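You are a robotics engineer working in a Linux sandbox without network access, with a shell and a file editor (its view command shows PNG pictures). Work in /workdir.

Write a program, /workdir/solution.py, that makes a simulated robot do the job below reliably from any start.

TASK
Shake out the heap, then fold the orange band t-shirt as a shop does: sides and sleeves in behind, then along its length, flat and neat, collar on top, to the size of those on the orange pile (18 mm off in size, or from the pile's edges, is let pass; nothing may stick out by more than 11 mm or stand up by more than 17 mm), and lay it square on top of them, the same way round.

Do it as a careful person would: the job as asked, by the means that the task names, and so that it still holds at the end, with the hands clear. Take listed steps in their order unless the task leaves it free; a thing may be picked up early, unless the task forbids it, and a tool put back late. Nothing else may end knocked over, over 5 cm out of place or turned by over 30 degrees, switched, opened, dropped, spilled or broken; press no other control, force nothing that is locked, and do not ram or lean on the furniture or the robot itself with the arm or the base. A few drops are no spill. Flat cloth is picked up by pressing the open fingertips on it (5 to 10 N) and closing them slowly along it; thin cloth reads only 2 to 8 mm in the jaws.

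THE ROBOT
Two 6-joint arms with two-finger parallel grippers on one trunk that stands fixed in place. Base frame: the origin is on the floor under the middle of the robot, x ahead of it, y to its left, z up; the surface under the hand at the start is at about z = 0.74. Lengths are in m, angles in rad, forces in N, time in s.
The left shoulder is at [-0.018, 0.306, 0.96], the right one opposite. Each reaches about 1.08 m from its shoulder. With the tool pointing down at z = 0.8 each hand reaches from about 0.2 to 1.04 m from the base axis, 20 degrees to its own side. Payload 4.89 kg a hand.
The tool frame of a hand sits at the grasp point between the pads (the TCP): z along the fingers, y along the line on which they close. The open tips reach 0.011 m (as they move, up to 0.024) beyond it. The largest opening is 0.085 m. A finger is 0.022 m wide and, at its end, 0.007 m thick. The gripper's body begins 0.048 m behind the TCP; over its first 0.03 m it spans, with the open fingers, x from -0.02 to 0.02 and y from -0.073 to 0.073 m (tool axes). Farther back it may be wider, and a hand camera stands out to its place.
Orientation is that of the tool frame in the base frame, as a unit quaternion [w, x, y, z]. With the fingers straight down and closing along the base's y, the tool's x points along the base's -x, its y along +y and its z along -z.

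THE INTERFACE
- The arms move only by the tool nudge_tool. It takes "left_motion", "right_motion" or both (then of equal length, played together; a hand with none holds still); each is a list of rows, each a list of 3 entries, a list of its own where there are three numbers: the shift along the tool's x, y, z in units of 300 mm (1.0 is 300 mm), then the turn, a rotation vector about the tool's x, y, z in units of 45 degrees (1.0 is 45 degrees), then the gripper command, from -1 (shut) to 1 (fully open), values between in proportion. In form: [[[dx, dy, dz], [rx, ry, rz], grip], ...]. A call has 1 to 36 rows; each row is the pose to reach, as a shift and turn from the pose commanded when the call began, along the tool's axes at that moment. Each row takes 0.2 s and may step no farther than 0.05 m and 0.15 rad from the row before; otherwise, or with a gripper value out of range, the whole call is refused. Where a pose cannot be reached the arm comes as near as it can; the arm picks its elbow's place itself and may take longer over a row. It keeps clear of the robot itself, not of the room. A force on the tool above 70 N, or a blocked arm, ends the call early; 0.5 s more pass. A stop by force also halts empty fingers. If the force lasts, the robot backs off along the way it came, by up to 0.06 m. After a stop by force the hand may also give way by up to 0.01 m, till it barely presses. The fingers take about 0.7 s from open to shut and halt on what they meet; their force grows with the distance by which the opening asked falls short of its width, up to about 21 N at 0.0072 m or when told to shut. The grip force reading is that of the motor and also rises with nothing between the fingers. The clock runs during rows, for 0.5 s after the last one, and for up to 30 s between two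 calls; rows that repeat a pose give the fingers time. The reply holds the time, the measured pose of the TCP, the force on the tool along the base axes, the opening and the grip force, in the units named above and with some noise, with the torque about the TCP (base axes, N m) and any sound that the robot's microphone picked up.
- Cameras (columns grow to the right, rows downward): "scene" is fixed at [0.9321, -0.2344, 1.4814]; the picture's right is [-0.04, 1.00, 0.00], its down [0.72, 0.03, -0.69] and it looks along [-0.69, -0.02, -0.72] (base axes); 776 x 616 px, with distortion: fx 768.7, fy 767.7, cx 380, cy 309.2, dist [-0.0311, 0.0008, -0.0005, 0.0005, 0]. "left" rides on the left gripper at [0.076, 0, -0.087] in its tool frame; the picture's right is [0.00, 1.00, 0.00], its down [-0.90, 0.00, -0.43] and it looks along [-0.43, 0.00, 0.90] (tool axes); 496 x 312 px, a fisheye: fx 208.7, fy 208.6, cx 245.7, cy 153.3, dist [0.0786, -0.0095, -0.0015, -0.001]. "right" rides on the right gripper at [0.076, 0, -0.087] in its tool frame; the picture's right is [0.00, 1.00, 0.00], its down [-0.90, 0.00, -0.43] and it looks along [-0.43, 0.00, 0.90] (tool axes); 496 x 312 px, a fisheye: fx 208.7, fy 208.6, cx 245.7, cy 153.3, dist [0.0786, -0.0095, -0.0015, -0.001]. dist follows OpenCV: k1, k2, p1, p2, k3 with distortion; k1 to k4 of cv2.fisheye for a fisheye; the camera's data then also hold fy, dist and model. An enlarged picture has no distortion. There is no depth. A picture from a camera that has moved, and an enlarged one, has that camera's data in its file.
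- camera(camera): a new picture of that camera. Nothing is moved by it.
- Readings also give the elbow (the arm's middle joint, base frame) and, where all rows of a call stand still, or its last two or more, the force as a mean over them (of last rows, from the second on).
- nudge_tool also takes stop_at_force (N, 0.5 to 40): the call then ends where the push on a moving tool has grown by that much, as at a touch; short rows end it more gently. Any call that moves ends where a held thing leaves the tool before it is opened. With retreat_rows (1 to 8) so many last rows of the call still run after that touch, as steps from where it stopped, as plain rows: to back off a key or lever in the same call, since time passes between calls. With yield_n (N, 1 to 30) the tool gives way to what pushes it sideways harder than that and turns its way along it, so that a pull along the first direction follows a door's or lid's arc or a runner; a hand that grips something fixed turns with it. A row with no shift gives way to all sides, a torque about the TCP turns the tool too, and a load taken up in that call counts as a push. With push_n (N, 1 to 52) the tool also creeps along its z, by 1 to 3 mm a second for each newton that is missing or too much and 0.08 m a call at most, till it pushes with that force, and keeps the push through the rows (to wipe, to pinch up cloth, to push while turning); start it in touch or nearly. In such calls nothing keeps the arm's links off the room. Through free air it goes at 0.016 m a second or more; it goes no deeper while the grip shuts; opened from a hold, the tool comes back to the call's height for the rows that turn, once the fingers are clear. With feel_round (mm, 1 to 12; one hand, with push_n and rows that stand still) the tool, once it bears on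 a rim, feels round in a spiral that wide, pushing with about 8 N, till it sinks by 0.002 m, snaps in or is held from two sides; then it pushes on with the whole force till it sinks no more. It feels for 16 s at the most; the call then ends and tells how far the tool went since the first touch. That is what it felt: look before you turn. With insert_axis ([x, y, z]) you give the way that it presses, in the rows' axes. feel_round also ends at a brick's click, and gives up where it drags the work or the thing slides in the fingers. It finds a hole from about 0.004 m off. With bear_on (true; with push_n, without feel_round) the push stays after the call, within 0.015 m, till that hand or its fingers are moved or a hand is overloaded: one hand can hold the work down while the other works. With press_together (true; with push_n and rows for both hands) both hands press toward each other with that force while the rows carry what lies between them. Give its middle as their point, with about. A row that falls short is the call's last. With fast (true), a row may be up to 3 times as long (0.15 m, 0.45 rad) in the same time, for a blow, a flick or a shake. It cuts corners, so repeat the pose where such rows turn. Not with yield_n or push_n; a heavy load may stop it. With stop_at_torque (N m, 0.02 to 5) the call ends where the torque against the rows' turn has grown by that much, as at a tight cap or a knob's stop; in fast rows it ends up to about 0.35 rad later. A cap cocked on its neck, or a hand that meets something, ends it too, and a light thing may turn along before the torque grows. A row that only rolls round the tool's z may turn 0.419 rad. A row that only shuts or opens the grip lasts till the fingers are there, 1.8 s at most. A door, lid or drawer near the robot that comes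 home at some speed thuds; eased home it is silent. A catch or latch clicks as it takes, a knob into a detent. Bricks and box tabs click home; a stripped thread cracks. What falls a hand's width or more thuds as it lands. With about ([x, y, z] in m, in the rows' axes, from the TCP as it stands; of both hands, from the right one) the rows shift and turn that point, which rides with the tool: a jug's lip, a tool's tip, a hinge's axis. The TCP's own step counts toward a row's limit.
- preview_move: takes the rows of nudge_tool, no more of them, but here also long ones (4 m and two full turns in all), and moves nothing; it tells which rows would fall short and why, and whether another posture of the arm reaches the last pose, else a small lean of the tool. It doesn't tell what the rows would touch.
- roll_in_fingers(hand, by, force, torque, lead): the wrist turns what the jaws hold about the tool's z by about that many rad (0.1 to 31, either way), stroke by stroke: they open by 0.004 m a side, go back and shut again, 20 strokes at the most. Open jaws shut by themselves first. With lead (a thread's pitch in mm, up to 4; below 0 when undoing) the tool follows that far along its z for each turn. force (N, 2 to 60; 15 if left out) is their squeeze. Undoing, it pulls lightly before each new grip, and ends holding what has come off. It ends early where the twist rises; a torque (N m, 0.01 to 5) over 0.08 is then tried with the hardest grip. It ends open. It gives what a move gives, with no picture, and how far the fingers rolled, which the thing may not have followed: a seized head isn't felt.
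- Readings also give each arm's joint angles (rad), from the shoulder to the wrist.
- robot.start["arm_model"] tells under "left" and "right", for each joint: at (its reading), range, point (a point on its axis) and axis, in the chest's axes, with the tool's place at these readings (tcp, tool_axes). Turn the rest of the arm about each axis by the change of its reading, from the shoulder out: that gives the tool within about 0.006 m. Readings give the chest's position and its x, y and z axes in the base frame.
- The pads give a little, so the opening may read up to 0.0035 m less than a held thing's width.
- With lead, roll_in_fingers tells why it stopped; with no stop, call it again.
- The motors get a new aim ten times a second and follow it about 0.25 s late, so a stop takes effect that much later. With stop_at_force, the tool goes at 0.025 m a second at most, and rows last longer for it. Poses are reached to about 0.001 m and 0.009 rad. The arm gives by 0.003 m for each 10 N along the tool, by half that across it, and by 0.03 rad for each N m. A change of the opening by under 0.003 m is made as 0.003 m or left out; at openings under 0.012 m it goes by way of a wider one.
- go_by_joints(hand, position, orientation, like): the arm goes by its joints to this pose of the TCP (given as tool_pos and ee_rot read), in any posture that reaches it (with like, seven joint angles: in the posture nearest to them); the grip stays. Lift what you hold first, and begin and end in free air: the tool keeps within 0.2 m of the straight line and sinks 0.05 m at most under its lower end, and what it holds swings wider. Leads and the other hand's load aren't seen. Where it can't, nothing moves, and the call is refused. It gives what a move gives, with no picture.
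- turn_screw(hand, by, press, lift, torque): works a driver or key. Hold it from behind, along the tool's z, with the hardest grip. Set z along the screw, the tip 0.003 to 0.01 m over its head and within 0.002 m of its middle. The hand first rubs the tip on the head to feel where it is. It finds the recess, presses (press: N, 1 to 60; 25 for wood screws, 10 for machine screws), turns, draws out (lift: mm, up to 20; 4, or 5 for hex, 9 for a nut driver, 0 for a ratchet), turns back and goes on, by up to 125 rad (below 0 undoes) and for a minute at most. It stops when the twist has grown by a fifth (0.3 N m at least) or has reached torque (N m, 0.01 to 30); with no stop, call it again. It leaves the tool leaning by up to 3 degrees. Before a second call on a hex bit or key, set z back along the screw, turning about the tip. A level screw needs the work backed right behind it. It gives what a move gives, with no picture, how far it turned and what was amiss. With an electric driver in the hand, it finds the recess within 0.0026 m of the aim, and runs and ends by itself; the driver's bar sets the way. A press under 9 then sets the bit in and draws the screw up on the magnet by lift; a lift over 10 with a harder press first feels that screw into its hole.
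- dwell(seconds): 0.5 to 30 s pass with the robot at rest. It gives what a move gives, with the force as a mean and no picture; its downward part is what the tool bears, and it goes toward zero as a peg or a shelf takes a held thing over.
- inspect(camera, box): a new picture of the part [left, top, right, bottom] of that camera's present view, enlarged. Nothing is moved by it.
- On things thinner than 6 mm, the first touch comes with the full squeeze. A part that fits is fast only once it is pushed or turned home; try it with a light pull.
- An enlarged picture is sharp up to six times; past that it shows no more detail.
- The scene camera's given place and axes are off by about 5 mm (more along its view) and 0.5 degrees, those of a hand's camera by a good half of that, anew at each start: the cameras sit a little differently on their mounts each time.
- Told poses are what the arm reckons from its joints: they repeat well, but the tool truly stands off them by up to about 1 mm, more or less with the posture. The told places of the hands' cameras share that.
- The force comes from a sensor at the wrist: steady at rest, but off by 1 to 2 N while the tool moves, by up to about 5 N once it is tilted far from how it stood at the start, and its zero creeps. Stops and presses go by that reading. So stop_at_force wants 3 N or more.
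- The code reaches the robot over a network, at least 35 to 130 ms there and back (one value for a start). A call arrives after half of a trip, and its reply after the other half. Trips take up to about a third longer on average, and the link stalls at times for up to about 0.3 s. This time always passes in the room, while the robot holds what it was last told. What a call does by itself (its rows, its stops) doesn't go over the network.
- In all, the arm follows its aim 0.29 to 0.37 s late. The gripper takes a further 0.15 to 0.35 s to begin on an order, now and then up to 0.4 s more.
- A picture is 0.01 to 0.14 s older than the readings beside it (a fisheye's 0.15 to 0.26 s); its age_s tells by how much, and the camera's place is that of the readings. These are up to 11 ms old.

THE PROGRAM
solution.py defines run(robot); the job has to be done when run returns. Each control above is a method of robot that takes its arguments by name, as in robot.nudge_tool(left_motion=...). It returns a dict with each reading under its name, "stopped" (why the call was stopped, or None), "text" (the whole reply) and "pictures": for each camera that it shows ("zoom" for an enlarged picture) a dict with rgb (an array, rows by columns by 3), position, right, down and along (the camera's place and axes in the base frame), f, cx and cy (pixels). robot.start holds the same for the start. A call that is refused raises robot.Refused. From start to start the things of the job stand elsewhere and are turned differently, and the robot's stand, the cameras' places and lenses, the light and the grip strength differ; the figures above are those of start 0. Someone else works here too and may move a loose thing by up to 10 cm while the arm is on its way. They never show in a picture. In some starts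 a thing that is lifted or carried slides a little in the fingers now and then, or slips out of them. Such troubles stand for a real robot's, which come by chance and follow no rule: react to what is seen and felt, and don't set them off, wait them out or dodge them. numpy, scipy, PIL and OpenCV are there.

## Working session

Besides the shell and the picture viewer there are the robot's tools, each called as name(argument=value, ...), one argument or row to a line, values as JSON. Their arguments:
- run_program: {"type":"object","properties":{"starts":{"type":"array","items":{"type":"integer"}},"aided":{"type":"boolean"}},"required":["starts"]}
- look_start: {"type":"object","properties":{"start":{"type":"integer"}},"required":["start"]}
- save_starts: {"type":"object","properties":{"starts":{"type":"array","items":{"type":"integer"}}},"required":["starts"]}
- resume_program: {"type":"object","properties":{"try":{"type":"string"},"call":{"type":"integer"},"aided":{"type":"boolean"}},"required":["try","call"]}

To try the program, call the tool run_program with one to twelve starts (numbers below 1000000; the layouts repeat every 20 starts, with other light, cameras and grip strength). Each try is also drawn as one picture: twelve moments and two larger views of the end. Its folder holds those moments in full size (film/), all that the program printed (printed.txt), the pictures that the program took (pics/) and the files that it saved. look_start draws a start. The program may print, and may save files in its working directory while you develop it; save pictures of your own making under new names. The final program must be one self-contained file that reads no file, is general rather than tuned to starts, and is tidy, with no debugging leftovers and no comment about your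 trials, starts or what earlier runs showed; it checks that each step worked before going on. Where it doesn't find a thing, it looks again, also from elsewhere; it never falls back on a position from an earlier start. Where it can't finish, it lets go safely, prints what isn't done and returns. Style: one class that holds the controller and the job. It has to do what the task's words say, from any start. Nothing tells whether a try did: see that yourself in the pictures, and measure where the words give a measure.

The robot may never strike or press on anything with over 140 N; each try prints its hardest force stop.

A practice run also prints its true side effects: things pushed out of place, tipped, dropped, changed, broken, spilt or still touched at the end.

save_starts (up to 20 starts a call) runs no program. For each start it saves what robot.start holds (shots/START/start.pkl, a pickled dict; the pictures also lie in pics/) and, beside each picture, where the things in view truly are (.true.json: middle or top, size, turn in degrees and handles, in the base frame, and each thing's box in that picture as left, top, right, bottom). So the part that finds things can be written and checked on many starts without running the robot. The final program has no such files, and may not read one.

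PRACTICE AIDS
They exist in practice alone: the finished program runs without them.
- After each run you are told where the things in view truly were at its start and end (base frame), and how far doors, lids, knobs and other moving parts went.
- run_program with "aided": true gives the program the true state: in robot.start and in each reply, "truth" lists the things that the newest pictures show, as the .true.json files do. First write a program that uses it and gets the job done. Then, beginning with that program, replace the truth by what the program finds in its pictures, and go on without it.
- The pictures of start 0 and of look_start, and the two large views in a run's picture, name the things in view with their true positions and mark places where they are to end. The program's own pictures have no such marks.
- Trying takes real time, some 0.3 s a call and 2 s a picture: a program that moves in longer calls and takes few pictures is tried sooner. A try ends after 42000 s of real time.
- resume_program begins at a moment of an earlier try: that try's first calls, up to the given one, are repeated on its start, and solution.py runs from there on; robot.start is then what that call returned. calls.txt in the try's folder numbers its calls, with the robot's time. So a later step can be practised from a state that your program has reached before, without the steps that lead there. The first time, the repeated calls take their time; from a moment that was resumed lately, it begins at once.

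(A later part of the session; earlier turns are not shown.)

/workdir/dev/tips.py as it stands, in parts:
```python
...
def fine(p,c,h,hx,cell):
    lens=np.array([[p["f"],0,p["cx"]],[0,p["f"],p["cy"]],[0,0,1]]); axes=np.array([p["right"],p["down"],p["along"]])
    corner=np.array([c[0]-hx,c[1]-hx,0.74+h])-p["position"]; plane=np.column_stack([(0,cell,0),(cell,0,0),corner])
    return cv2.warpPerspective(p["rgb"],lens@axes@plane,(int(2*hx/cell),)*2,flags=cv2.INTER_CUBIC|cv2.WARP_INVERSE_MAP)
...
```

run_program(
  starts=[360,362,363,366,368,369,371,372,373,374,377,378],
  aided=true,
)

```text
start 360: the program ran to its end; ended at 211 s after 106 calls; force stops 0; side effects: none; picture: runs/015_start360/film.png
truly, at the start (base frame, m): orange band t-shirt middle [0.519, -0.33, 0.775], its own corners (two of the hem, then the upper outer ends) [[0.438, -0.325, 0.742], [0.514, -0.307, 0.741], [0.536, -0.428, 0.741], [0.458, -0.257, 0.743]], the middle of its top edge [0.61, -0.382, 0.741], 17% lying open; red patch lead middle [0.45, 0.046, 0.743]; folded orange t-shirt middle [0.42, -0.708, 0.771], turned -90.0 degrees; folded orange t-shirt middle [0.429, -0.705, 0.75], turned -93.0 degrees; red patch plug middle [0.317, 0.031, 0.747], turned -100.0 degrees; red patch plug middle [0.317, 0.059, 0.747], turned -134.0 degrees
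truly, at the end (base frame, m): orange band t-shirt middle [0.414, -0.702, 0.792], its own corners (two of the hem, then the upper outer ends) [[0.508, -0.608, 0.783], [0.484, -0.784, 0.785], [0.447, -0.666, 0.799], [0.463, -0.698, 0.787]], the middle of its top edge [0.551, -0.73, 0.765], 32% lying open; folded orange t-shirt middle [0.42, -0.708, 0.771], turned -90.0 degrees; folded orange t-shirt middle [0.429, -0.705, 0.75], turned -93.0 degrees; red patch lead middle [0.45, 0.046, 0.743]; blue patch lead middle [0.451, -0.865, 0.743]; blue patch plug middle [0.317, -0.851, 0.747], turned -116.0 degrees; red patch plug middle [0.317, 0.059, 0.747], turned -134.0 degrees; blue patch plug middle [0.317, -0.879, 0.747], turned -100.0 degrees; red patch plug middle [0.317, 0.031, 0.747], turned -100.0 degrees; yellow patch plug middle [0.657, -0.781, 0.747], turned -101.0 degrees; yellow patch plug middle [0.657, -0.809, 0.747], turned -167.0 degrees; green patch plug middle [0.657, -0.846, 0.747], turned -127.0 degrees; green patch plug middle [0.657, -0.874, 0.747], turned -100.0 degrees

start 362: the program ran to its end; ended at 219 s after 109 calls; force stops 0; side effects: none; picture: runs/015_start362/film.png
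truly, at the start (base frame, m): orange band t-shirt middle [0.519, -0.33, 0.775], its own corners (two of the hem, then the upper outer ends) [[0.438, -0.325, 0.742], [0.514, -0.307, 0.741], [0.536, -0.428, 0.741], [0.458, -0.257, 0.743]], the middle of its top edge [0.61, -0.382, 0.741], 17% lying open; folded orange t-shirt middle [0.438, -0.624, 0.771], turned -90.0 degrees; folded orange t-shirt middle [0.447, -0.621, 0.75], turned -93.0 degrees; red patch lead middle [0.45, 0.046, 0.743]; red patch plug middle [0.317, 0.031, 0.747], turned -100.0 degrees; red patch plug middle [0.317, 0.059, 0.747], turned -134.0 degrees
truly, at the end (base frame, m): orange band t-shirt middle [0.435, -0.622, 0.793], its own corners (two of the hem, then the upper outer ends) [[0.525, -0.562, 0.788], [0.53, -0.677, 0.784], [0.48, -0.621, 0.789], [0.464, -0.618, 0.79]], the middle of its top edge [0.571, -0.627, 0.767], 31% lying open; folded orange t-shirt middle [0.438, -0.625, 0.771], turned -91.0 degrees; folded orange t-shirt middle [0.447, -0.622, 0.75], turned -93.0 degrees; red patch lead middle [0.45, 0.046, 0.743]; red patch plug middle [0.317, 0.059, 0.747], turned -134.0 degrees; red patch plug middle [0.317, 0.031, 0.747], turned -100.0 degrees; blue patch lead middle [0.451, -0.865, 0.743]; blue patch plug middle [0.317, -0.851, 0.747], turned -116.0 degrees; yellow patch plug middle [0.657, -0.781, 0.747], turned -101.0 degrees; blue patch plug middle [0.317, -0.879, 0.747], turned -100.0 degrees; yellow patch plug middle [0.657, -0.809, 0.747], turned -167.0 degrees; green patch plug middle [0.657, -0.846, 0.747], turned -127.0 degrees

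start 363: the program ran to its end; ended at 223 s after 109 calls; force stops 0; side effects: none; picture: runs/015_start363/film.png
truly, at the start (base frame, m): orange band t-shirt middle [0.518, -0.33, 0.775], its own corners (two of the hem, then the upper outer ends) [[0.438, -0.326, 0.742], [0.514, -0.307, 0.741], [0.536, -0.428, 0.741], [0.458, -0.257, 0.743]], the middle of its top edge [0.61, -0.383, 0.741], 17% lying open; folded orange t-shirt middle [0.45, -0.651, 0.771], turned -73.0 degrees; folded orange t-shirt middle [0.459, -0.638, 0.75], turned -75.0 degrees; red patch lead middle [0.45, 0.045, 0.743]; red patch plug middle [0.317, 0.031, 0.747], turned -100.0 degrees; red patch plug middle [0.317, 0.059, 0.747], turned -134.0 degrees; blue patch lead middle [0.45, -0.865, 0.743]; yellow patch plug middle [0.657, -0.781, 0.747], turned -101.0 degrees; blue patch plug middle [0.317, -0.851, 0.747], turned -116.0 degrees; yellow patch plug middle [0.657, -0.809, 0.747], turned -167.0 degrees; blue patch plug middle [0.317, -0.879, 0.747], turned -100.0 degrees; green patch plug middle [0.657, -0.846, 0.747], turned -127.0 degrees; green patch plug middle [0.657, -0.874, 0.747], turned -100.0 degrees
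truly, at the end (base frame, m): orange band t-shirt middle [0.45, -0.646, 0.792], its own corners (two of the hem, then the upper outer ends) [[0.532, -0.535, 0.785], [0.551, -0.719, 0.785], [0.496, -0.636, 0.791], [0.507, -0.64, 0.786]], the middle of its top edge [0.571, -0.596, 0.767], 33% lying open; folded orange t-shirt middle [0.45, -0.651, 0.771], turned -73.0 degrees; folded orange t-shirt middle [0.459, -0.638, 0.75], turned -75.0 degrees; red patch lead middle [0.45, 0.045, 0.743]; red patch plug middle [0.317, 0.059, 0.747], turned -134.0 degrees; red patch plug middle [0.317, 0.031, 0.747], turned -100.0 degrees; blue patch lead middle [0.45, -0.865, 0.743]; blue patch plug middle [0.317, -0.851, 0.747], turned -116.0 degrees; yellow patch plug middle [0.657, -0.781, 0.747], turned -101.0 degrees; blue patch plug middle [0.317, -0.879, 0.747], turned -100.0 degrees; yellow patch plug middle [0.657, -0.809, 0.747], turned -167.0 degrees; green patch plug middle [0.657, -0.846, 0.747], turned -127.0 degrees; green patch plug middle [0.657, -0.874, 0.747], turned -100.0 degrees

start 366: the program ran to its end; ended at 214 s after 109 calls; force stops 0; side effects: none; picture: runs/015_start366/film.png
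truly, at the start (base frame, m): orange band t-shirt middle [0.502, -0.35, 0.775], its own corners (two of the hem, then the upper outer ends) [[0.582, -0.354, 0.742], [0.506, -0.373, 0.741], [0.485, -0.252, 0.741], [0.562, -0.423, 0.743]], the middle of its top edge [0.41, -0.297, 0.741], 17% lying open; folded orange t-shirt middle [0.476, -0.624, 0.771], turned -110.0 degrees; folded orange t-shirt middle [0.486, -0.622, 0.75], turned -112.0 degrees; red patch lead middle [0.45, 0.046, 0.743]; yellow patch plug middle [0.657, -0.781, 0.747], turned -101.0 degrees; yellow patch plug middle [0.657, -0.809, 0.747], turned -167.0 degrees; blue patch lead middle [0.451, -0.865, 0.743]; red patch plug middle [0.317, 0.031, 0.747], turned -100.0 degrees; red patch plug middle [0.317, 0.059, 0.747], turned -134.0 degrees; green patch plug middle [0.657, -0.846, 0.747], turned -127.0 degrees; blue patch plug middle [0.317, -0.851, 0.747], turned -116.0 degrees; green patch plug middle [0.657, -0.874, 0.747], turned -100.0 degrees; blue patch plug middle [0.317, -0.879, 0.747], turned -100.0 degrees; yellow patch lead middle [0.791, -0.794, 0.743]
truly, at the end (base frame, m): orange band t-shirt middle [0.482, -0.616, 0.793], its own corners (two of the hem, then the upper outer ends) [[0.605, -0.566, 0.782], [0.529, -0.712, 0.783], [0.524, -0.593, 0.802], [0.538, -0.649, 0.786]], the middle of its top edge [0.608, -0.647, 0.767], 30% lying open; folded orange t-shirt middle [0.477, -0.623, 0.771], turned -108.0 degrees; folded orange t-shirt middle [0.486, -0.622, 0.75], turned -112.0 degrees; red patch lead middle [0.45, 0.046, 0.743]; red patch plug middle [0.317, 0.059, 0.747], turned -134.0 degrees; red patch plug middle [0.317, 0.031, 0.747], turned -100.0 degrees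; yellow patch plug middle [0.657, -0.781, 0.747], turned -101.0 degrees; blue patch lead middle [0.451, -0.865, 0.743]; yellow patch plug middle [0.657, -0.809, 0.747], turned -167.0 degrees; blue patch plug middle [0.317, -0.851, 0.747], turned -116.0 degrees; green patch plug middle [0.657, -0.846, 0.747], turned -127.0 degrees; blue patch plug middle [0.317, -0.879, 0.747], turned -100.0 degrees; green patch plug middle [0.657, -0.874, 0.747], turned -100.0 degrees

start 368: the program ran to its end; ended at 200 s after 96 calls; force stops 0; side effects: none; picture: runs/015_start368/film.png
truly, at the start (base frame, m): orange band t-shirt middle [0.502, -0.35, 0.775], its own corners (two of the hem, then the upper outer ends) [[0.582, -0.354, 0.742], [0.506, -0.373, 0.741], [0.485, -0.252, 0.741], [0.562, -0.423, 0.743]], the middle of its top edge [0.41, -0.297, 0.741], 17% lying open; folded orange t-shirt middle [0.446, -0.633, 0.771], turned -106.0 degrees; folded orange t-shirt middle [0.456, -0.634, 0.75], turned -108.0 degrees; red patch lead middle [0.45, 0.046, 0.743]; red patch plug middle [0.317, 0.031, 0.747], turned -100.0 degrees; red patch plug middle [0.317, 0.059, 0.747], turned -134.0 degrees; yellow patch plug middle [0.657, -0.781, 0.747], turned -101.0 degrees; blue patch lead middle [0.451, -0.865, 0.743]; yellow patch plug middle [0.657, -0.809, 0.747], turned -167.0 degrees; blue patch plug middle [0.317, -0.851, 0.747], turned -116.0 degrees; blue patch plug middle [0.317, -0.879, 0.747], turned -100.0 degrees; green patch plug middle [0.657, -0.846, 0.747], turned -127.0 degrees
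truly, at the end (base frame, m): orange band t-shirt middle [0.45, -0.628, 0.795], its own corners (two of the hem, then the upper outer ends) [[0.559, -0.596, 0.783], [0.503, -0.703, 0.786], [0.507, -0.619, 0.805], [0.479, -0.612, 0.791]], the middle of its top edge [0.577, -0.663, 0.763], 30% lying open; folded orange t-shirt middle [0.446, -0.633, 0.771], turned -105.0 degrees; folded orange t-shirt middle [0.456, -0.634, 0.75], turned -108.0 degrees; red patch lead middle [0.45, 0.046, 0.743]; red patch plug middle [0.317, 0.059, 0.747], turned -134.0 degrees; red patch plug middle [0.317, 0.031, 0.747], turned -100.0 degrees; blue patch lead middle [0.451, -0.865, 0.743]; blue patch plug middle [0.317, -0.851, 0.747], turned -116.0 degrees; yellow patch plug middle [0.657, -0.781, 0.747], turned -101.0 degrees; blue patch plug middle [0.317, -0.879, 0.747], turned -100.0 degrees; yellow patch plug middle [0.657, -0.809, 0.747], turned -167.0 degrees; green patch plug middle [0.657, -0.846, 0.747], turned -127.0 degrees; green patch plug middle [0.657, -0.874, 0.747], turned -100.0 degrees

start 369: the program ran to its end; ended at 213 s after 109 calls; force stops 0; side effects: none; picture: runs/015_start369/film.png
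truly, at the start (base frame, m): orange band t-shirt middle [0.501, -0.35, 0.775], its own corners (two of the hem, then the upper outer ends) [[0.582, -0.354, 0.742], [0.506, -0.373, 0.741], [0.484, -0.252, 0.741], [0.562, -0.423, 0.743]], the middle of its top edge [0.41, -0.297, 0.741], 17% lying open; folded orange t-shirt middle [0.429, -0.683, 0.771], turned -96.0 degrees; folded orange t-shirt middle [0.438, -0.685, 0.75], turned -99.0 degrees; red patch plug middle [0.317, 0.031, 0.747], turned -100.0 degrees; blue patch lead middle [0.45, -0.865, 0.743]; red patch plug middle [0.317, 0.059, 0.747], turned -134.0 degrees; blue patch plug middle [0.317, -0.851, 0.747], turned -116.0 degrees; red patch lead middle [0.45, 0.045, 0.743]; blue patch plug middle [0.317, -0.879, 0.747], turned -100.0 degrees; yellow patch plug middle [0.657, -0.781, 0.747], turned -101.0 degrees; yellow patch plug middle [0.657, -0.809, 0.747], turned -167.0 degrees; green patch plug middle [0.657, -0.846, 0.747], turned -127.0 degrees
truly, at the end (base frame, m): orange band t-shirt middle [0.423, -0.682, 0.791], its own corners (two of the hem, then the upper outer ends) [[0.51, -0.566, 0.742], [0.484, -0.776, 0.784], [0.454, -0.663, 0.798], [0.484, -0.664, 0.794]], the middle of its top edge [0.557, -0.72, 0.761], 34% lying open; folded orange t-shirt middle [0.429, -0.683, 0.771], turned -96.0 degrees; folded orange t-shirt middle [0.438, -0.685, 0.75], turned -98.0 degrees; red patch lead middle [0.45, 0.045, 0.743]; red patch plug middle [0.317, 0.059, 0.747], turned -134.0 degrees; blue patch lead middle [0.45, -0.865, 0.743]; red patch plug middle [0.317, 0.031, 0.747], turned -100.0 degrees; blue patch plug middle [0.317, -0.851, 0.747], turned -116.0 degrees; blue patch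 plug middle [0.317, -0.879, 0.747], turned -100.0 degrees; yellow patch plug middle [0.657, -0.781, 0.747], turned -101.0 degrees; yellow patch plug middle [0.657, -0.809, 0.747], turned -167.0 degrees; green patch plug middle [0.657, -0.846, 0.747], turned -127.0 degrees; green patch plug middle [0.657, -0.874, 0.747], turned -100.0 degrees

start 371: the program ran to its end; ended at 169 s after 87 calls; force stops 0; side effects: none; picture: runs/015_start371/film.png
truly, at the start (base frame, m): orange band t-shirt middle [0.519, -0.33, 0.775], its own corners (two of the hem, then the upper outer ends) [[0.438, -0.325, 0.742], [0.514, -0.307, 0.741], [0.536, -0.428, 0.741], [0.458, -0.257, 0.743]], the middle of its top edge [0.61, -0.382, 0.741], 17% lying open; red patch lead middle [0.45, 0.046, 0.743]; folded orange t-shirt middle [0.449, -0.678, 0.771], turned -90.0 degrees; folded orange t-shirt middle [0.458, -0.675, 0.75], turned -93.0 degrees; red patch plug middle [0.317, 0.031, 0.747], turned -100.0 degrees; red patch plug middle [0.317, 0.059, 0.747], turned -134.0 degrees
truly, at the end (base frame, m): orange band t-shirt middle [0.669, -0.256, 0.747], its own corners (two of the hem, then the upper outer ends) [[0.639, -0.028, 0.761], [0.701, -0.014, 0.747], [0.627, -0.375, 0.752], [0.68, -0.344, 0.752]], the middle of its top edge [0.681, -0.477, 0.743], 55% lying open; red patch lead middle [0.45, 0.046, 0.743]; red patch plug middle [0.317, 0.059, 0.747], turned -137.0 degrees; red patch plug middle [0.317, 0.031, 0.747], turned -102.0 degrees
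Setback: stopped in row 7 (right hand): the held thing left the tool; the commanded pose is now the measured one

start 372: the program ran to its end; ended at 177 s after 85 calls; force stops 0; side effects: none; picture: runs/015_start372/film.png
truly, at the start (base frame, m): orange band t-shirt middle [0.519, -0.33, 0.775], its own corners (two of the hem, then the upper outer ends) [[0.438, -0.325, 0.742], [0.514, -0.307, 0.741], [0.536, -0.428, 0.741], [0.458, -0.257, 0.743]], the middle of its top edge [0.61, -0.382, 0.741], 17% lying open; folded orange t-shirt middle [0.434, -0.639, 0.771], turned -104.0 degrees; folded orange t-shirt middle [0.443, -0.641, 0.75], turned -107.0 degrees; red patch lead middle [0.45, 0.046, 0.743]; red patch plug middle [0.317, 0.031, 0.747], turned -100.0 degrees; red patch plug middle [0.317, 0.059, 0.747], turned -134.0 degrees
truly, at the end (base frame, m): orange band t-shirt middle [0.667, -0.208, 0.753], its own corners (two of the hem, then the upper outer ends) [[0.63, -0.294, 0.758], [0.726, -0.288, 0.751], [0.637, -0.257, 0.75], [0.647, -0.23, 0.753]], the middle of its top edge [0.705, -0.298, 0.761], 28% lying open; red patch lead middle [0.45, 0.046, 0.743]; red patch plug middle [0.317, 0.059, 0.747], turned -134.0 degrees; red patch plug middle [0.317, 0.031, 0.747], turned -100.0 degrees; folded orange t-shirt middle [0.434, -0.639, 0.771], turned -104.0 degrees; folded orange t-shirt middle [0.443, -0.641, 0.75], turned -107.0 degrees

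start 373: the program ran to its end; ended at 191 s after 96 calls; force stops 0; side effects: none; picture: runs/015_start373/film.png
truly, at the start (base frame, m): orange band t-shirt middle [0.502, -0.35, 0.775], its own corners (two of the hem, then the upper outer ends) [[0.582, -0.354, 0.742], [0.506, -0.373, 0.741], [0.485, -0.252, 0.741], [0.562, -0.423, 0.743]], the middle of its top edge [0.41, -0.297, 0.741], 17% lying open; red patch lead middle [0.45, 0.046, 0.743]; folded orange t-shirt middle [0.487, -0.629, 0.771], turned -68.0 degrees; red patch plug middle [0.317, 0.031, 0.747], turned -100.0 degrees; folded orange t-shirt middle [0.495, -0.618, 0.75], turned -71.0 degrees; red patch plug middle [0.317, 0.059, 0.747], turned -134.0 degrees
truly, at the end (base frame, m): orange band t-shirt middle [0.484, -0.634, 0.794], its own corners (two of the hem, then the upper outer ends) [[0.529, -0.514, 0.783], [0.545, -0.685, 0.794], [0.513, -0.627, 0.788], [0.544, -0.626, 0.796]], the middle of its top edge [0.614, -0.6, 0.766], 32% lying open; folded orange t-shirt middle [0.487, -0.629, 0.771], turned -69.0 degrees; folded orange t-shirt middle [0.495, -0.618, 0.75], turned -71.0 degrees; red patch lead middle [0.45, 0.046, 0.743]; red patch plug middle [0.317, 0.059, 0.747], turned -134.0 degrees; red patch plug middle [0.317, 0.031, 0.747], turned -100.0 degrees; yellow patch plug middle [0.657, -0.781, 0.747], turned -101.0 degrees; blue patch lead middle [0.451, -0.865, 0.743]; yellow patch plug middle [0.657, -0.809, 0.747], turned -167.0 degrees; blue patch plug middle [0.317, -0.851, 0.747], turned -116.0 degrees; green patch plug middle [0.657, -0.846, 0.747], turned -127.0 degrees; blue patch plug middle [0.317, -0.879, 0.747], turned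 -100.0 degrees; green patch plug middle [0.657, -0.874, 0.747], turned -100.0 degrees

start 374: the program ran to its end; ended at 218 s after 109 calls; force stops 0; side effects: none; picture: runs/015_start374/film.png
truly, at the start (base frame, m): orange band t-shirt middle [0.519, -0.33, 0.775], its own corners (two of the hem, then the upper outer ends) [[0.438, -0.325, 0.742], [0.514, -0.307, 0.741], [0.536, -0.428, 0.741], [0.458, -0.257, 0.743]], the middle of its top edge [0.61, -0.382, 0.741], 17% lying open; folded orange t-shirt middle [0.459, -0.664, 0.771], turned -97.0 degrees; folded orange t-shirt middle [0.469, -0.667, 0.75], turned -99.0 degrees; red patch lead middle [0.45, 0.046, 0.743]; red patch plug middle [0.317, 0.031, 0.747], turned -100.0 degrees; red patch plug middle [0.317, 0.059, 0.747], turned -134.0 degrees; yellow patch plug middle [0.657, -0.781, 0.747], turned -101.0 degrees; yellow patch plug middle [0.657, -0.809, 0.747], turned -167.0 degrees; blue patch lead middle [0.451, -0.865, 0.743]
truly, at the end (base frame, m): orange band t-shirt middle [0.46, -0.662, 0.792], its own corners (two of the hem, then the upper outer ends) [[0.567, -0.593, 0.783], [0.543, -0.741, 0.783], [0.507, -0.63, 0.8], [0.508, -0.674, 0.791]], the middle of its top edge [0.585, -0.7, 0.774], 30% lying open; folded orange t-shirt middle [0.459, -0.664, 0.771], turned -97.0 degrees; folded orange t-shirt middle [0.469, -0.667, 0.75], turned -99.0 degrees; red patch lead middle [0.45, 0.046, 0.743]; red patch plug middle [0.317, 0.059, 0.747], turned -134.0 degrees; red patch plug middle [0.317, 0.031, 0.747], turned -100.0 degrees; blue patch lead middle [0.451, -0.865, 0.743]; blue patch plug middle [0.317, -0.851, 0.747], turned -116.0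 degrees; yellow patch plug middle [0.657, -0.781, 0.747], turned -101.0 degrees; yellow patch plug middle [0.657, -0.809, 0.747], turned -167.0 degrees; blue patch plug middle [0.317, -0.879, 0.747], turned -100.0 degrees; green patch plug middle [0.657, -0.846, 0.747], turned -127.0 degrees; green patch plug middle [0.657, -0.874, 0.747], turned -100.0 degrees

start 377: the program ran to its end; ended at 215 s after 106 calls; force stops 0; side effects: none; picture: runs/015_start377/film.png
truly, at the start (base frame, m): orange band t-shirt middle [0.502, -0.35, 0.775], its own corners (two of the hem, then the upper outer ends) [[0.582, -0.354, 0.742], [0.506, -0.373, 0.741], [0.485, -0.252, 0.741], [0.562, -0.423, 0.743]], the middle of its top edge [0.41, -0.297, 0.741], 17% lying open; folded orange t-shirt middle [0.439, -0.64, 0.771], turned -106.0 degrees; folded orange t-shirt middle [0.449, -0.64, 0.75], turned -109.0 degrees; red patch plug middle [0.317, 0.031, 0.747], turned -100.0 degrees; red patch plug middle [0.317, 0.059, 0.747], turned -134.0 degrees; red patch lead middle [0.45, 0.046, 0.743]
truly, at the end (base frame, m): orange band t-shirt middle [0.433, -0.628, 0.791], its own corners (two of the hem, then the upper outer ends) [[0.527, -0.566, 0.787], [0.498, -0.712, 0.785], [0.486, -0.603, 0.791], [0.472, -0.607, 0.786]], the middle of its top edge [0.563, -0.684, 0.763], 34% lying open; folded orange t-shirt middle [0.438, -0.64, 0.771], turned -106.0 degrees; folded orange t-shirt middle [0.449, -0.64, 0.75], turned -109.0 degrees; red patch lead middle [0.45, 0.046, 0.743]; red patch plug middle [0.317, 0.059, 0.747], turned -134.0 degrees; red patch plug middle [0.317, 0.031, 0.747], turned -102.0 degrees; blue patch lead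 middle [0.451, -0.865, 0.743]; blue patch plug middle [0.317, -0.851, 0.747], turned -116.0 degrees; yellow patch plug middle [0.657, -0.781, 0.747], turned -101.0 degrees; blue patch plug middle [0.317, -0.879, 0.747], turned -100.0 degrees; yellow patch plug middle [0.657, -0.809, 0.747], turned -167.0 degrees; green patch plug middle [0.657, -0.846, 0.747], turned -127.0 degrees; green patch plug middle [0.657, -0.874, 0.747], turned -100.0 degrees

start 378: the program ran to its end; ended at 206 s after 109 calls; force stops 0; side effects: none; picture: runs/015_start378/film.png
truly, at the start (base frame, m): orange band t-shirt middle [0.502, -0.35, 0.775], its own corners (two of the hem, then the upper outer ends) [[0.582, -0.354, 0.742], [0.506, -0.373, 0.741], [0.485, -0.252, 0.741], [0.562, -0.423, 0.743]], the middle of its top edge [0.41, -0.297, 0.741], 17% lying open; folded orange t-shirt middle [0.498, -0.625, 0.771], turned -71.0 degrees; folded orange t-shirt middle [0.507, -0.612, 0.75], turned -74.0 degrees; red patch lead middle [0.45, 0.046, 0.743]; red patch plug middle [0.317, 0.031, 0.747], turned -100.0 degrees; red patch plug middle [0.317, 0.059, 0.747], turned -134.0 degrees; yellow patch plug middle [0.657, -0.781, 0.747], turned -101.0 degrees; yellow patch plug middle [0.657, -0.809, 0.747], turned -167.0 degrees; blue patch lead middle [0.451, -0.865, 0.743]
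truly, at the end (base frame, m): orange band t-shirt middle [0.496, -0.624, 0.793], its own corners (two of the hem, then the upper outer ends) [[0.514, -0.46, 0.743], [0.603, -0.669, 0.784], [0.534, -0.665, 0.798], [0.539, -0.602, 0.795]], the middle of its top edge [0.622, -0.594, 0.766], 31% lying open; folded orange t-shirt middle [0.495, -0.623, 0.771], turned -72.0 degrees; folded orange t-shirt middle [0.504, -0.61, 0.75], turned -74.0 degrees; red patch lead middle [0.45, 0.046, 0.743]; red patch plug middle [0.317, 0.059, 0.747], turned -134.0 degrees; red patch plug middle [0.317, 0.031, 0.747], turned -100.0 degrees; yellow patch plug middle [0.657, -0.781, 0.747], turned -101.0 degrees; yellow patch plug middle [0.657, -0.809, 0.747], turned -167.0 degrees; blue patch lead middle [0.451, -0.865, 0.743]; green patch plug middle [0.657, -0.846, 0.747], turned -127.0 degrees; blue patch plug middle [0.317, -0.851, 0.747], turned -116.0 degrees; green patch plug middle [0.657, -0.874, 0.747], turned -100.0 degrees; blue patch plug middle [0.317, -0.879, 0.747], turned -100.0 degrees
```

```bash
cd /workdir && for d in runs/015_start*; do echo "== $d $(grep -o "'NAME': '[^']*'" $d/log.txt)"; grep -E "HELD|RESULT|FINAL|size|CHECK|FAILED|SETBACK|TIME UP" $d/log.txt | sed 's/pile \[.*//' ; done
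```

```text
== runs/015_start360 'NAME': 'De-'
    size [0.217 0.241]
    HELD [[153,110,256],[-86,111,101],[-88,176,80],[131,155,132]] top 311 HhN [[100,121,48],[-58,143,87],[-2,163,43]] 
    HELD [[91,-100,24],[-107,-100,16],[-99,118,-5],[112,109,11]] top 42 HhN [[97,86,3],[-74,65,5],[-16,132,-12]] 
    RESULT [[-103,-106,15],[-99,118,-8],[112,110,9],[104,-91,22]] top 46 HhN [[97,87,3],[-74,66,4],[-16,131,-14]] 
    FINAL [[-102,-115,6],[-105,116,-12],[108,113,1],[107,-101,11]] top 34 HhN [[100,88,2],[-76,64,4],[-22,131,-16]] 
== runs/015_start362 'NAME': 'Eb-'
    size [0.215 0.24 ]
    HELD [[98,85,57],[-85,83,36],[-101,148,73],[104,150,71]] top 278 HhN [[57,107,44],[-44,108,34],[12,145,16]] 
    HELD [[78,-106,23],[-99,-99,16],[-99,115,3],[80,121,8]] top 42 HhN [[60,83,8],[-54,92,6],[-1,132,-10]] 
    RESULT [[93,-103,28],[-99,-104,21],[-103,111,0],[82,121,4]] top 43 HhN [[62,82,8],[-51,94,5],[1,132,-13]] 
    FINAL [[103,-110,20],[-101,-108,15],[-105,112,-3],[82,123,1]] top 33 HhN [[65,86,7],[-50,93,3],[0,133,-14]] 
== runs/015_start363 'NAME': 'Fa+'
    CHECK FAILED the folded shirt is not the size of the pile
    size [0.223 0.249]
    HELD [[94,85,52],[-108,81,67],[-105,141,148],[118,152,42]] top 278 HhN [[68,123,24],[-87,118,56],[11,145,17]] 
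    HELD [[95,-90,29],[-103,-106,22],[-100,113,0],[128,111,8]] top 41 HhN [[89,110,8],[-94,76,4],[20,130,-10]] 
    RESULT [[107,-94,0],[-98,-113,35],[-101,114,7],[127,113,4]] top 42 HhN [[88,111,6],[-95,77,3],[19,130,-12]] 
    FINAL [[100,-107,8],[-96,-112,32],[-102,114,4],[127,114,-2]] top 32 HhN [[87,112,4],[-95,77,4],[17,132,-14]] 
== runs/015_start366 'NAME': 'Ea-'
    size [0.217 0.242]
    HELD [[-81,121,110],[-56,185,91],[157,131,196],[166,98,240]] top 314 HhN [[85,115,29],[-48,151,94],[33,163,50]] 
    HELD [[-103,-96,14],[-79,121,8],[121,95,10],[96,-95,20]] top 42 HhN [[95,94,5],[-65,75,5],[21,128,-8]] 
    RESULT [[-100,-105,17],[-83,123,7],[118,99,8],[95,-96,29]] top 42 HhN [[92,97,2],[-67,75,3],[18,129,-10]] 
    FINAL [[-101,-107,15],[-82,126,5],[120,103,4],[96,-103,14]] top 33 HhN [[94,104,1],[-69,77,2],[18,132,-14]] 
== runs/015_start368 'NAME': 'Sb+'
    size [0.219 0.241]
    HELD [[-88,120,102],[-79,165,83],[140,150,145],[144,105,249]] top 311 HhN [[62,131,33],[-44,142,86],[23,167,40]] 
    HELD [[-100,-101,24],[-91,120,4],[115,101,5],[97,-86,17]] top 45 HhN [[71,92,14],[-52,71,4],[11,132,-7]] 
    RESULT [[-99,-110,20],[-92,118,0],[107,112,4],[96,-90,18]] top 45 HhN [[70,94,11],[-52,72,4],[10,133,-11]] 
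    FINAL [[-98,-114,15],[-96,117,-3],[112,113,-5],[99,-91,7]] top 37 HhN [[65,100,2],[-53,73,5],[5,134,-18]] 
== runs/015_start369 'NAME': 'dc-'
    CHECK FAILED the folded shirt is not the size of the pile
    size [0.242 0.246]
    HELD [[113,77,60],[-85,102,107],[-100,176,89],[139,145,192]] top 314 HhN [[115,119,41],[-66,144,90],[-9,168,44]] 
    HELD [[-116,-98,14],[-111,114,-10],[101,116,5],[101,-83,22]] top 39 HhN [[123,63,-39],[-85,61,4],[-19,132,-18]] 
    RESULT [[-111,-113,16],[-110,114,-13],[101,117,1],[100,-92,30]] top 42 HhN [[123,64,-39],[-84,62,3],[-19,131,-20]] 
    FINAL [[-111,-117,11],[-114,114,-12],[98,118,-2],[103,-94,23]] top 39 HhN [[125,68,-39],[-87,64,3],[-23,131,-20]] 
== runs/015_start371 'NAME': 'Fb-'
    SETBACK stopped in row 7 (right hand): the held thing left the tool; the commanded pose is now the measured one
    TIME UP
== runs/015_start372 'NAME': 'Dd+'
    CHECK FAILED the folded shirt is not the size of the pile
    size [0.26  0.295]
    FAILED a hand could not go all the way
    TIME UP
== runs/015_start373 'NAME': 'Dc-'
    CHECK FAILED the folded shirt is not the size of the pile
    size [0.225 0.249]
    HELD [[105,85,88],[-105,77,102],[-109,138,121],[97,152,71]] top 280 HhN [[82,123,56],[-69,99,83],[0,139,18]] 
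    HELD [[103,-80,2],[-108,-102,12],[-106,116,-7],[89,126,2]] top 43 HhN [[88,80,6],[-71,32,15],[-14,130,-11]] 
    RESULT [[96,-97,3],[-103,-111,17],[-103,119,-9],[91,125,-1]] top 41 HhN [[92,79,4],[-70,35,14],[-11,130,-14]] 
    FINAL [[103,-100,25],[-103,-120,14],[-108,114,-14],[93,125,-1]] top 35 HhN [[92,80,2],[-73,34,13],[-18,129,-15]] 
== runs/015_start374 'NAME': 'Ee+'
    size [0.212 0.238]
    HELD [[132,94,214],[-80,104,83],[-80,175,94],[141,130,203]] top 305 HhN [[85,124,40],[-51,140,68],[-2,160,47]] 
    HELD [[-107,-95,16],[-72,134,3],[105,104,8],[85,-104,25]] top 43 HhN [[85,90,2],[-67,92,2],[-16,124,-1]] 
    RESULT [[-96,-109,19],[-102,107,24],[106,106,6],[101,-93,20]] top 43 HhN [[85,91,2],[-67,93,2],[-15,126,-5]] 
    FINAL [[-97,-112,15],[-108,106,17],[101,114,3],[102,-103,24]] top 33 HhN [[84,99,2],[-66,93,2],[-20,129,-7]] 
== runs/015_start377 'NAME': 'Sa-'
    CHECK FAILED a side fold is not straight
    CHECK FAILED the folded shirt is not the size of the pile
    size [0.228 0.248]
    HELD [[-81,117,99],[-83,168,85],[144,164,158],[166,108,255]] top 310 HhN [[91,126,78],[-37,144,85],[12,161,47]] 
    HELD [[-108,-95,19],[-90,127,-8],[122,100,-12],[111,-97,1]] top 36 HhN [[93,63,9],[-51,76,4],[-5,132,-18]] 
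    RESULT [[-107,-102,28],[-90,128,-12],[120,102,-13],[116,-102,33]] top 43 HhN [[93,64,8],[-52,76,5],[-7,132,-18]] 
    FINAL [[-108,-103,25],[-92,129,-12],[118,103,-17],[120,-111,19]] top 34 HhN [[96,65,6],[-53,78,4],[-8,132,-18]] 
== runs/015_start378 'NAME': 'dd-'
    CHECK FAILED the folded shirt is not the size of the pile
    size [0.228 0.246]
    HELD [[114,92,79],[-97,82,42],[-110,140,83],[98,147,58]] top 278 HhN [[87,120,53],[-78,121,36],[-11,142,22]] 
    HELD [[79,-108,21],[-104,-100,21],[-111,115,-4],[145,72,-28]] top 41 HhN [[145,72,-28],[-78,86,9],[-11,126,-6]] 
    RESULT [[89,-103,26],[-104,-104,19],[-109,115,-9],[146,71,-32]] top 43 HhN [[146,71,-32],[-77,88,7],[-9,128,-9]] 
    FINAL [[99,-102,16],[-107,-100,21],[-104,122,-18],[149,68,-38]] top 46 HhN [[149,68,-38],[-77,88,3],[-12,130,-15]] 
```

```bash
cd /workdir && cat dev/tile.py | head -20; python3 dev/tile.py 4 380 $(for k in 360 362 363 366 368 369 373 374 377 378; do f=runs/015_start$k/v_end.png; [ -f $f ] || f=runs/015_start$k/v_top.png; echo $f; done)
```

```text
import sys,cv2,numpy as np,os
# tile.py cols size files...
cols,size=int(sys.argv[1]),int(sys.argv[2]); ims=[]
for f in sys.argv[3:]:
    im=cv2.imread(f); k=size/max(im.shape[:2]); im=cv2.resize(im,None,fx=k,fy=k,interpolation=cv2.INTER_AREA); o=np.zeros((size,size,3),np.uint8); o[:im.shape[0],:im.shape[1]]=im[:size,:size]
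    cv2.putText(o,f.split('start')[-1].replace('/pics/',':')[:-4],(3,14),0,0.45,(0,255,255),1); ims.append(o)
ims+=[ims[0]*0]*(-len(ims)%cols)
cv2.imwrite('/workdir/dev/o.png',np.vstack([np.hstack(ims[i:i+cols]) for i in range(0,len(ims),cols)]))
```

View /workdir/dev/o.png

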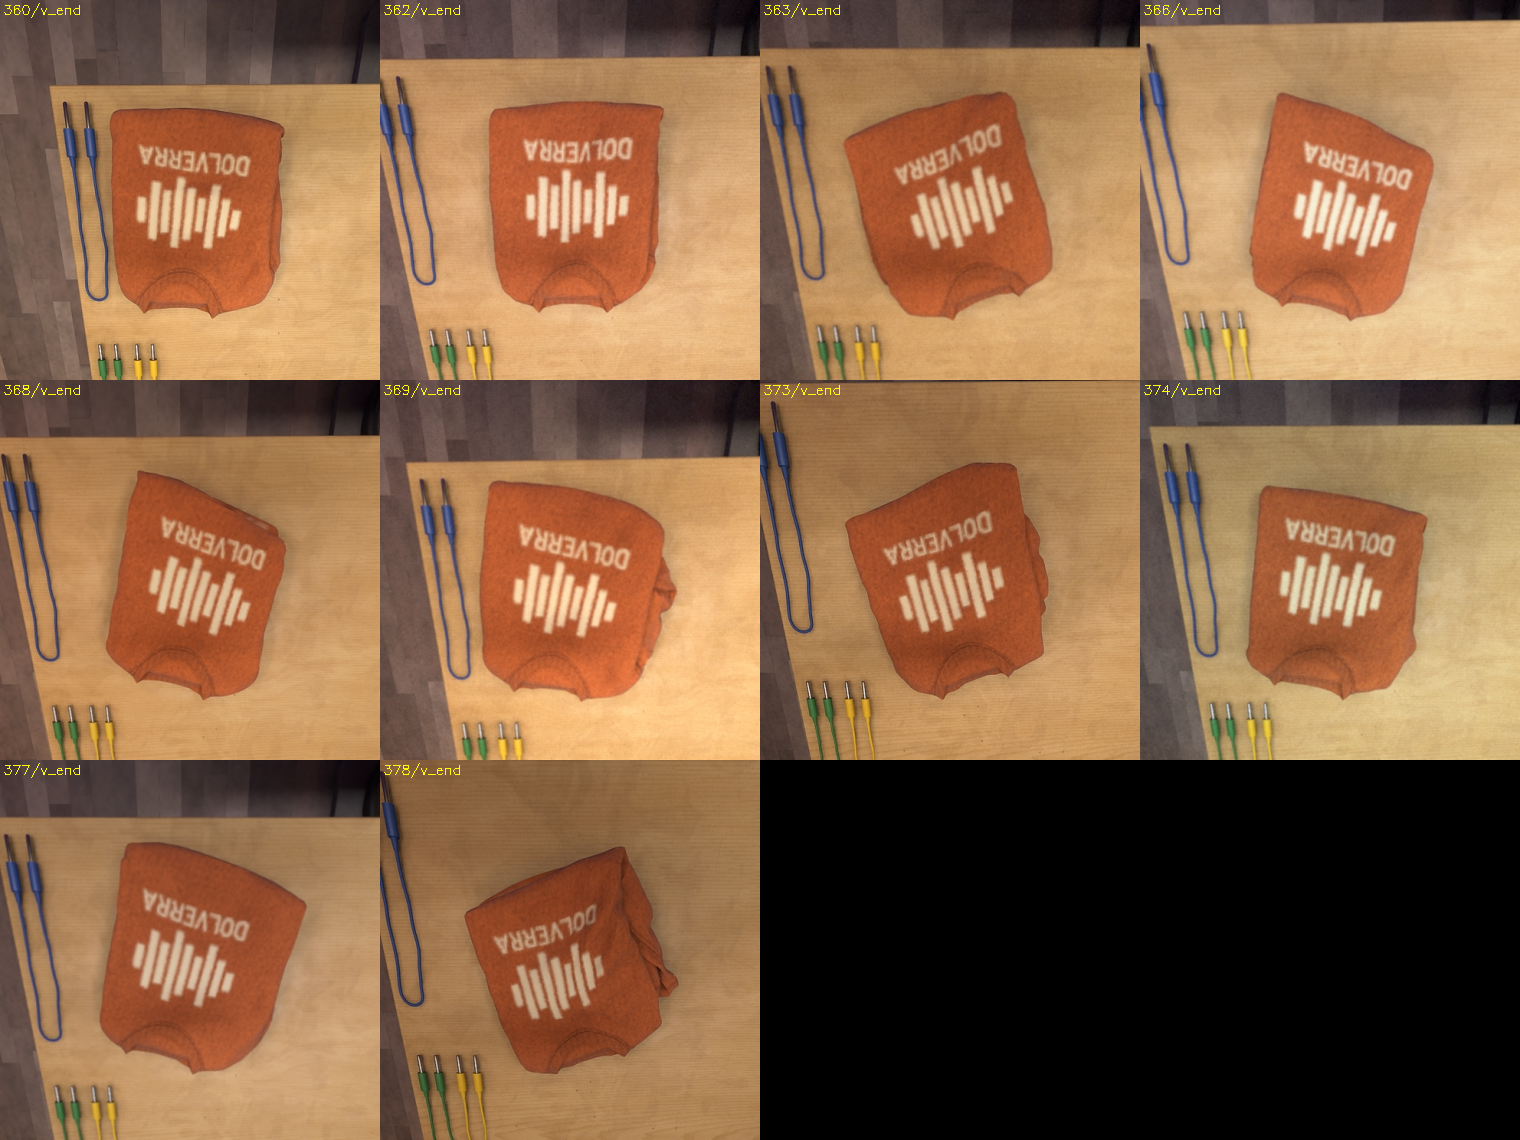

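```bash
cd /workdir
cp dev/main.py dev/main_015.py; python3 dev/tile.py 4 400 $(for k in 360 362 363 366 368 369 373 374 377 378; do f=runs/015_start$k/v_o1.png; [ -f $f ] && echo $f; done); grep -h "    T " runs/015_start374/log.txt runs/015_start362/log.txt
```

```text
    T {"name": "orange band t-shirt", "centre": [0.46, -0.662, 0.792], "corners": [[0.336, -0.747, 0.796], [0.551, -0.784, 0.798], [0.584, -0.578, 0.784], [0.369, -0.55, 0.805]], "top_z": 0.814, "own_corners": [[0.567, -0.593, 0.783], [0.543, -0.741, 0.783], [0.507, -0.63, 0.8], [0.508, -0.674, 0.791]], "lies_open": 0.3, "neck": [0.585, -0.7, 0.774]}
    T {"name": "orange band t-shirt", "centre": [0.435, -0.622, 0.793], "corners": [[0.33, -0.52, 0.801], [0.328, -0.724, 0.796], [0.548, -0.732, 0.778], [0.562, -0.545, 0.782]], "top_z": 0.814, "own_corners": [[0.525, -0.562, 0.788], [0.53, -0.677, 0.784], [0.48, -0.621, 0.789], [0.464, -0.618, 0.79]], "lies_open": 0.31, "neck": [0.571, -0.627, 0.767]}
```

View /workdir/dev/o.png

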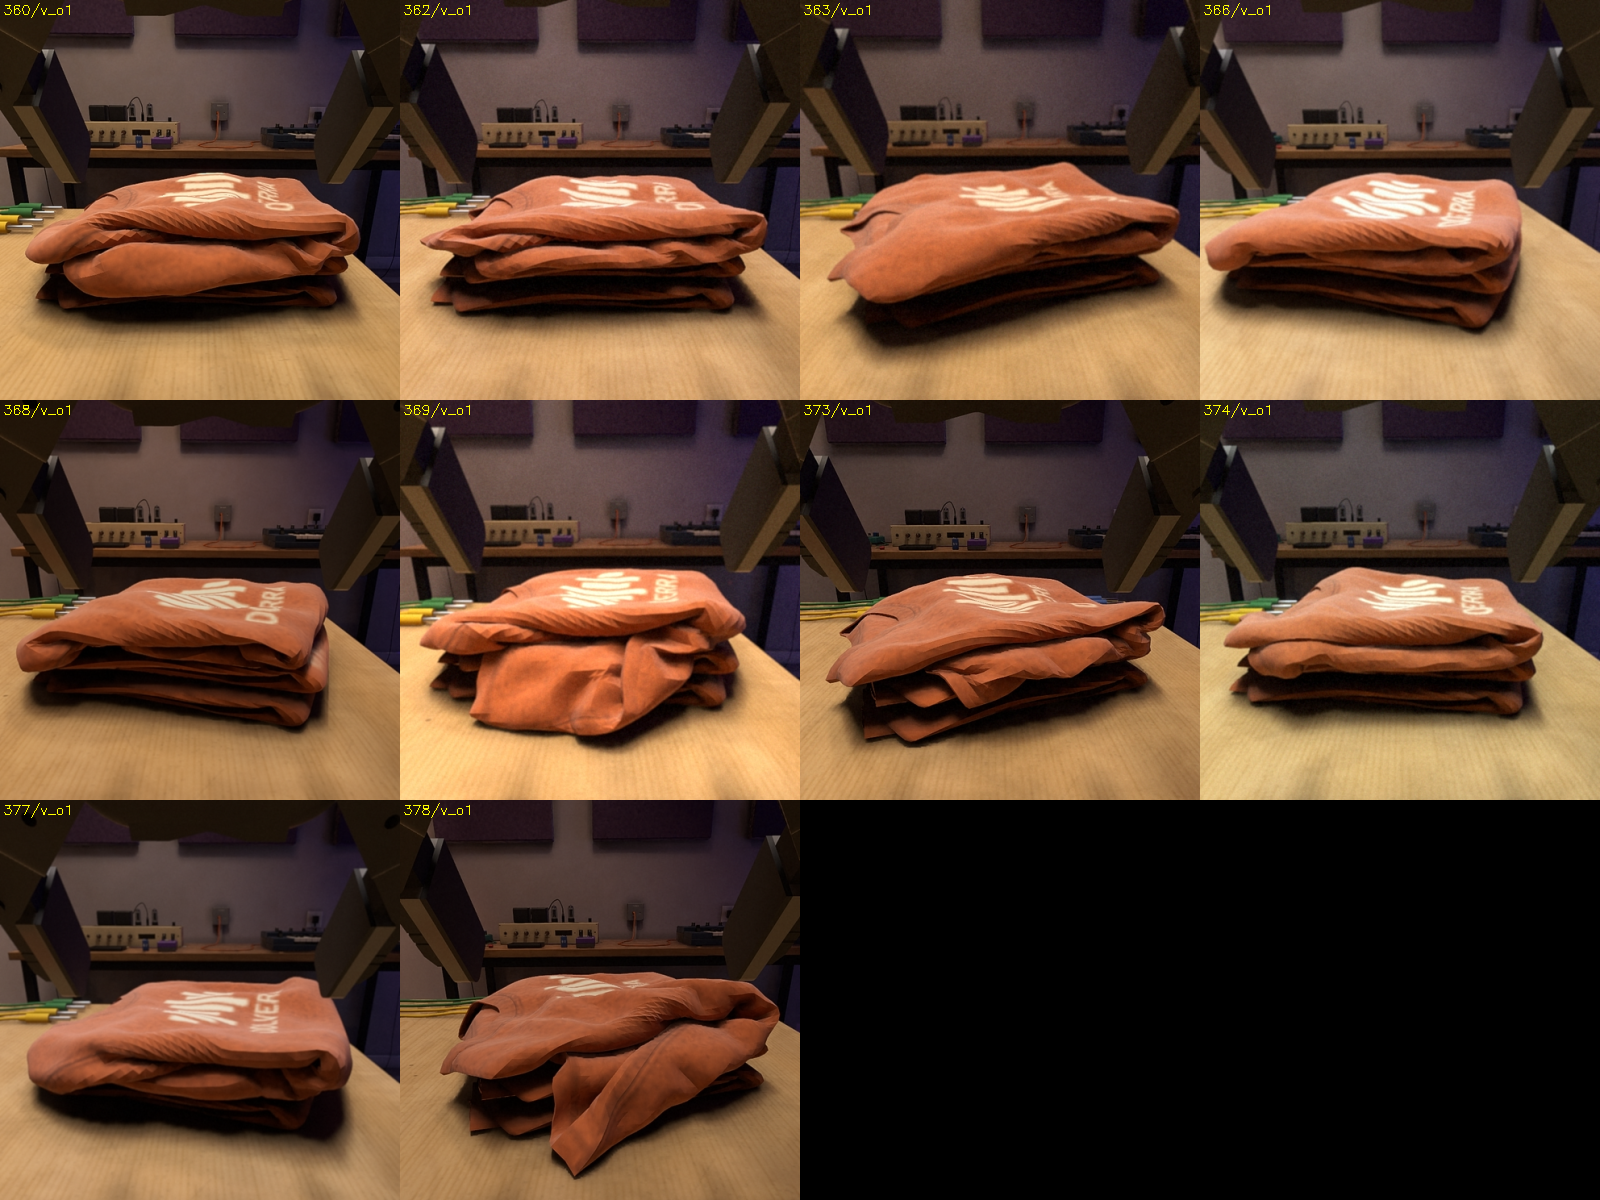

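```bash
cd /workdir && cat dev/hm.py; python3 dev/hm.py 015 5 end
```

```text
import sys,glob,pickle,cv2,numpy as np
sys.path.insert(0,'/workdir/dev')
import main as M
from geo import save
# hm.py run cols names... : height maps (pile frame for laid/pat)
def warp(p,F,h,half,cell):
    lens=np.array([[p["f"],0,p["cx"]],[0,p["f"],p["cy"]],[0,0,1]]); axes=np.array([p["right"],p["down"],p["along"]]); u,v=M.frame_axes(F)
    corner=np.array([*M.to_world(F,(half,half)),0.74+h])-p["position"]; plane=np.column_stack([(*(-cell*u),0),(*(-cell*v),0),corner]); n=int(2*half/cell)
    return cv2.warpPerspective(p["g"],lens@axes@plane,(n,n),flags=cv2.INTER_LINEAR|cv2.WARP_INVERSE_MAP)
def heights(pics,F,top=0.1,half=0.16,cell=0.001):
    for p in pics:
        g=np.log(p['rgb'].astype('f4').sum(2)+30); g=cv2.GaussianBlur(g,(0,0),0.8)-cv2.GaussianBlur(g,(0,0),4); p['g']=g/np.sqrt(cv2.GaussianBlur(g*g,(0,0),4)+1e-5)
    hs=np.arange(-0.005,top,0.001); S=np.array([cv2.GaussianBlur(warp(pics[0],F,h,half,cell)*warp(pics[1],F,h,half,cell),(0,0),4) for h in hs])
    return hs[S.argmax(0)],S.max(0)
if __name__=='__main__':
  run,cols,names=sys.argv[1],int(sys.argv[2]),sys.argv[3].split(','); out=[]
  for d in sorted(glob.glob(f'/workdir/runs/{run}_start*')):
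    if len(sys.argv)>4 and d[-3:] not in sys.argv[4:]: continue
    for n in names:
        try: D=pickle.load(open(f'{d}/s_{n}.pkl','rb'))
        except OSError: continue
        on=n not in('strip','packet','pressed'); t=D['pile']; F=M.Frame(np.array(t['centre'][:2]),t['yaw']+90) if on else M.Frame(np.array(D['c']),-90)
        H,S=heights(D['pics'],F,0.1 if on else 0.06); base=0.041*on
        im=cv2.applyColorMap(np.clip((H-base+0.005)/0.05*255,0,255).astype('u1'),cv2.COLORMAP_TURBO)[...,::-1].copy(); im[S<0.25]=0
        if on: cv2.rectangle(im,(160-107,160-122),(160+107,160+122),(255,255,255),1)
        c=H[70:250,75:245][S[70:250,75:245]>0.4]-base
        cv2.putText(im,f"{d[-3:]} {n} med {1000*np.median(c):.0f} p99 {1000*np.percentile(c,99.5):.0f} T {1000*(D['truth']['top_z']-0.74-base):.0f}",(3,14),0,0.45,(255,255,255),1); out.append(im)
  out+=[out[0]*0]*(-len(out)%cols); save('/workdir/dev/o.png',np.vstack([np.hstack(out[i:i+cols]) for i in range(0,len(out),cols)]))
```

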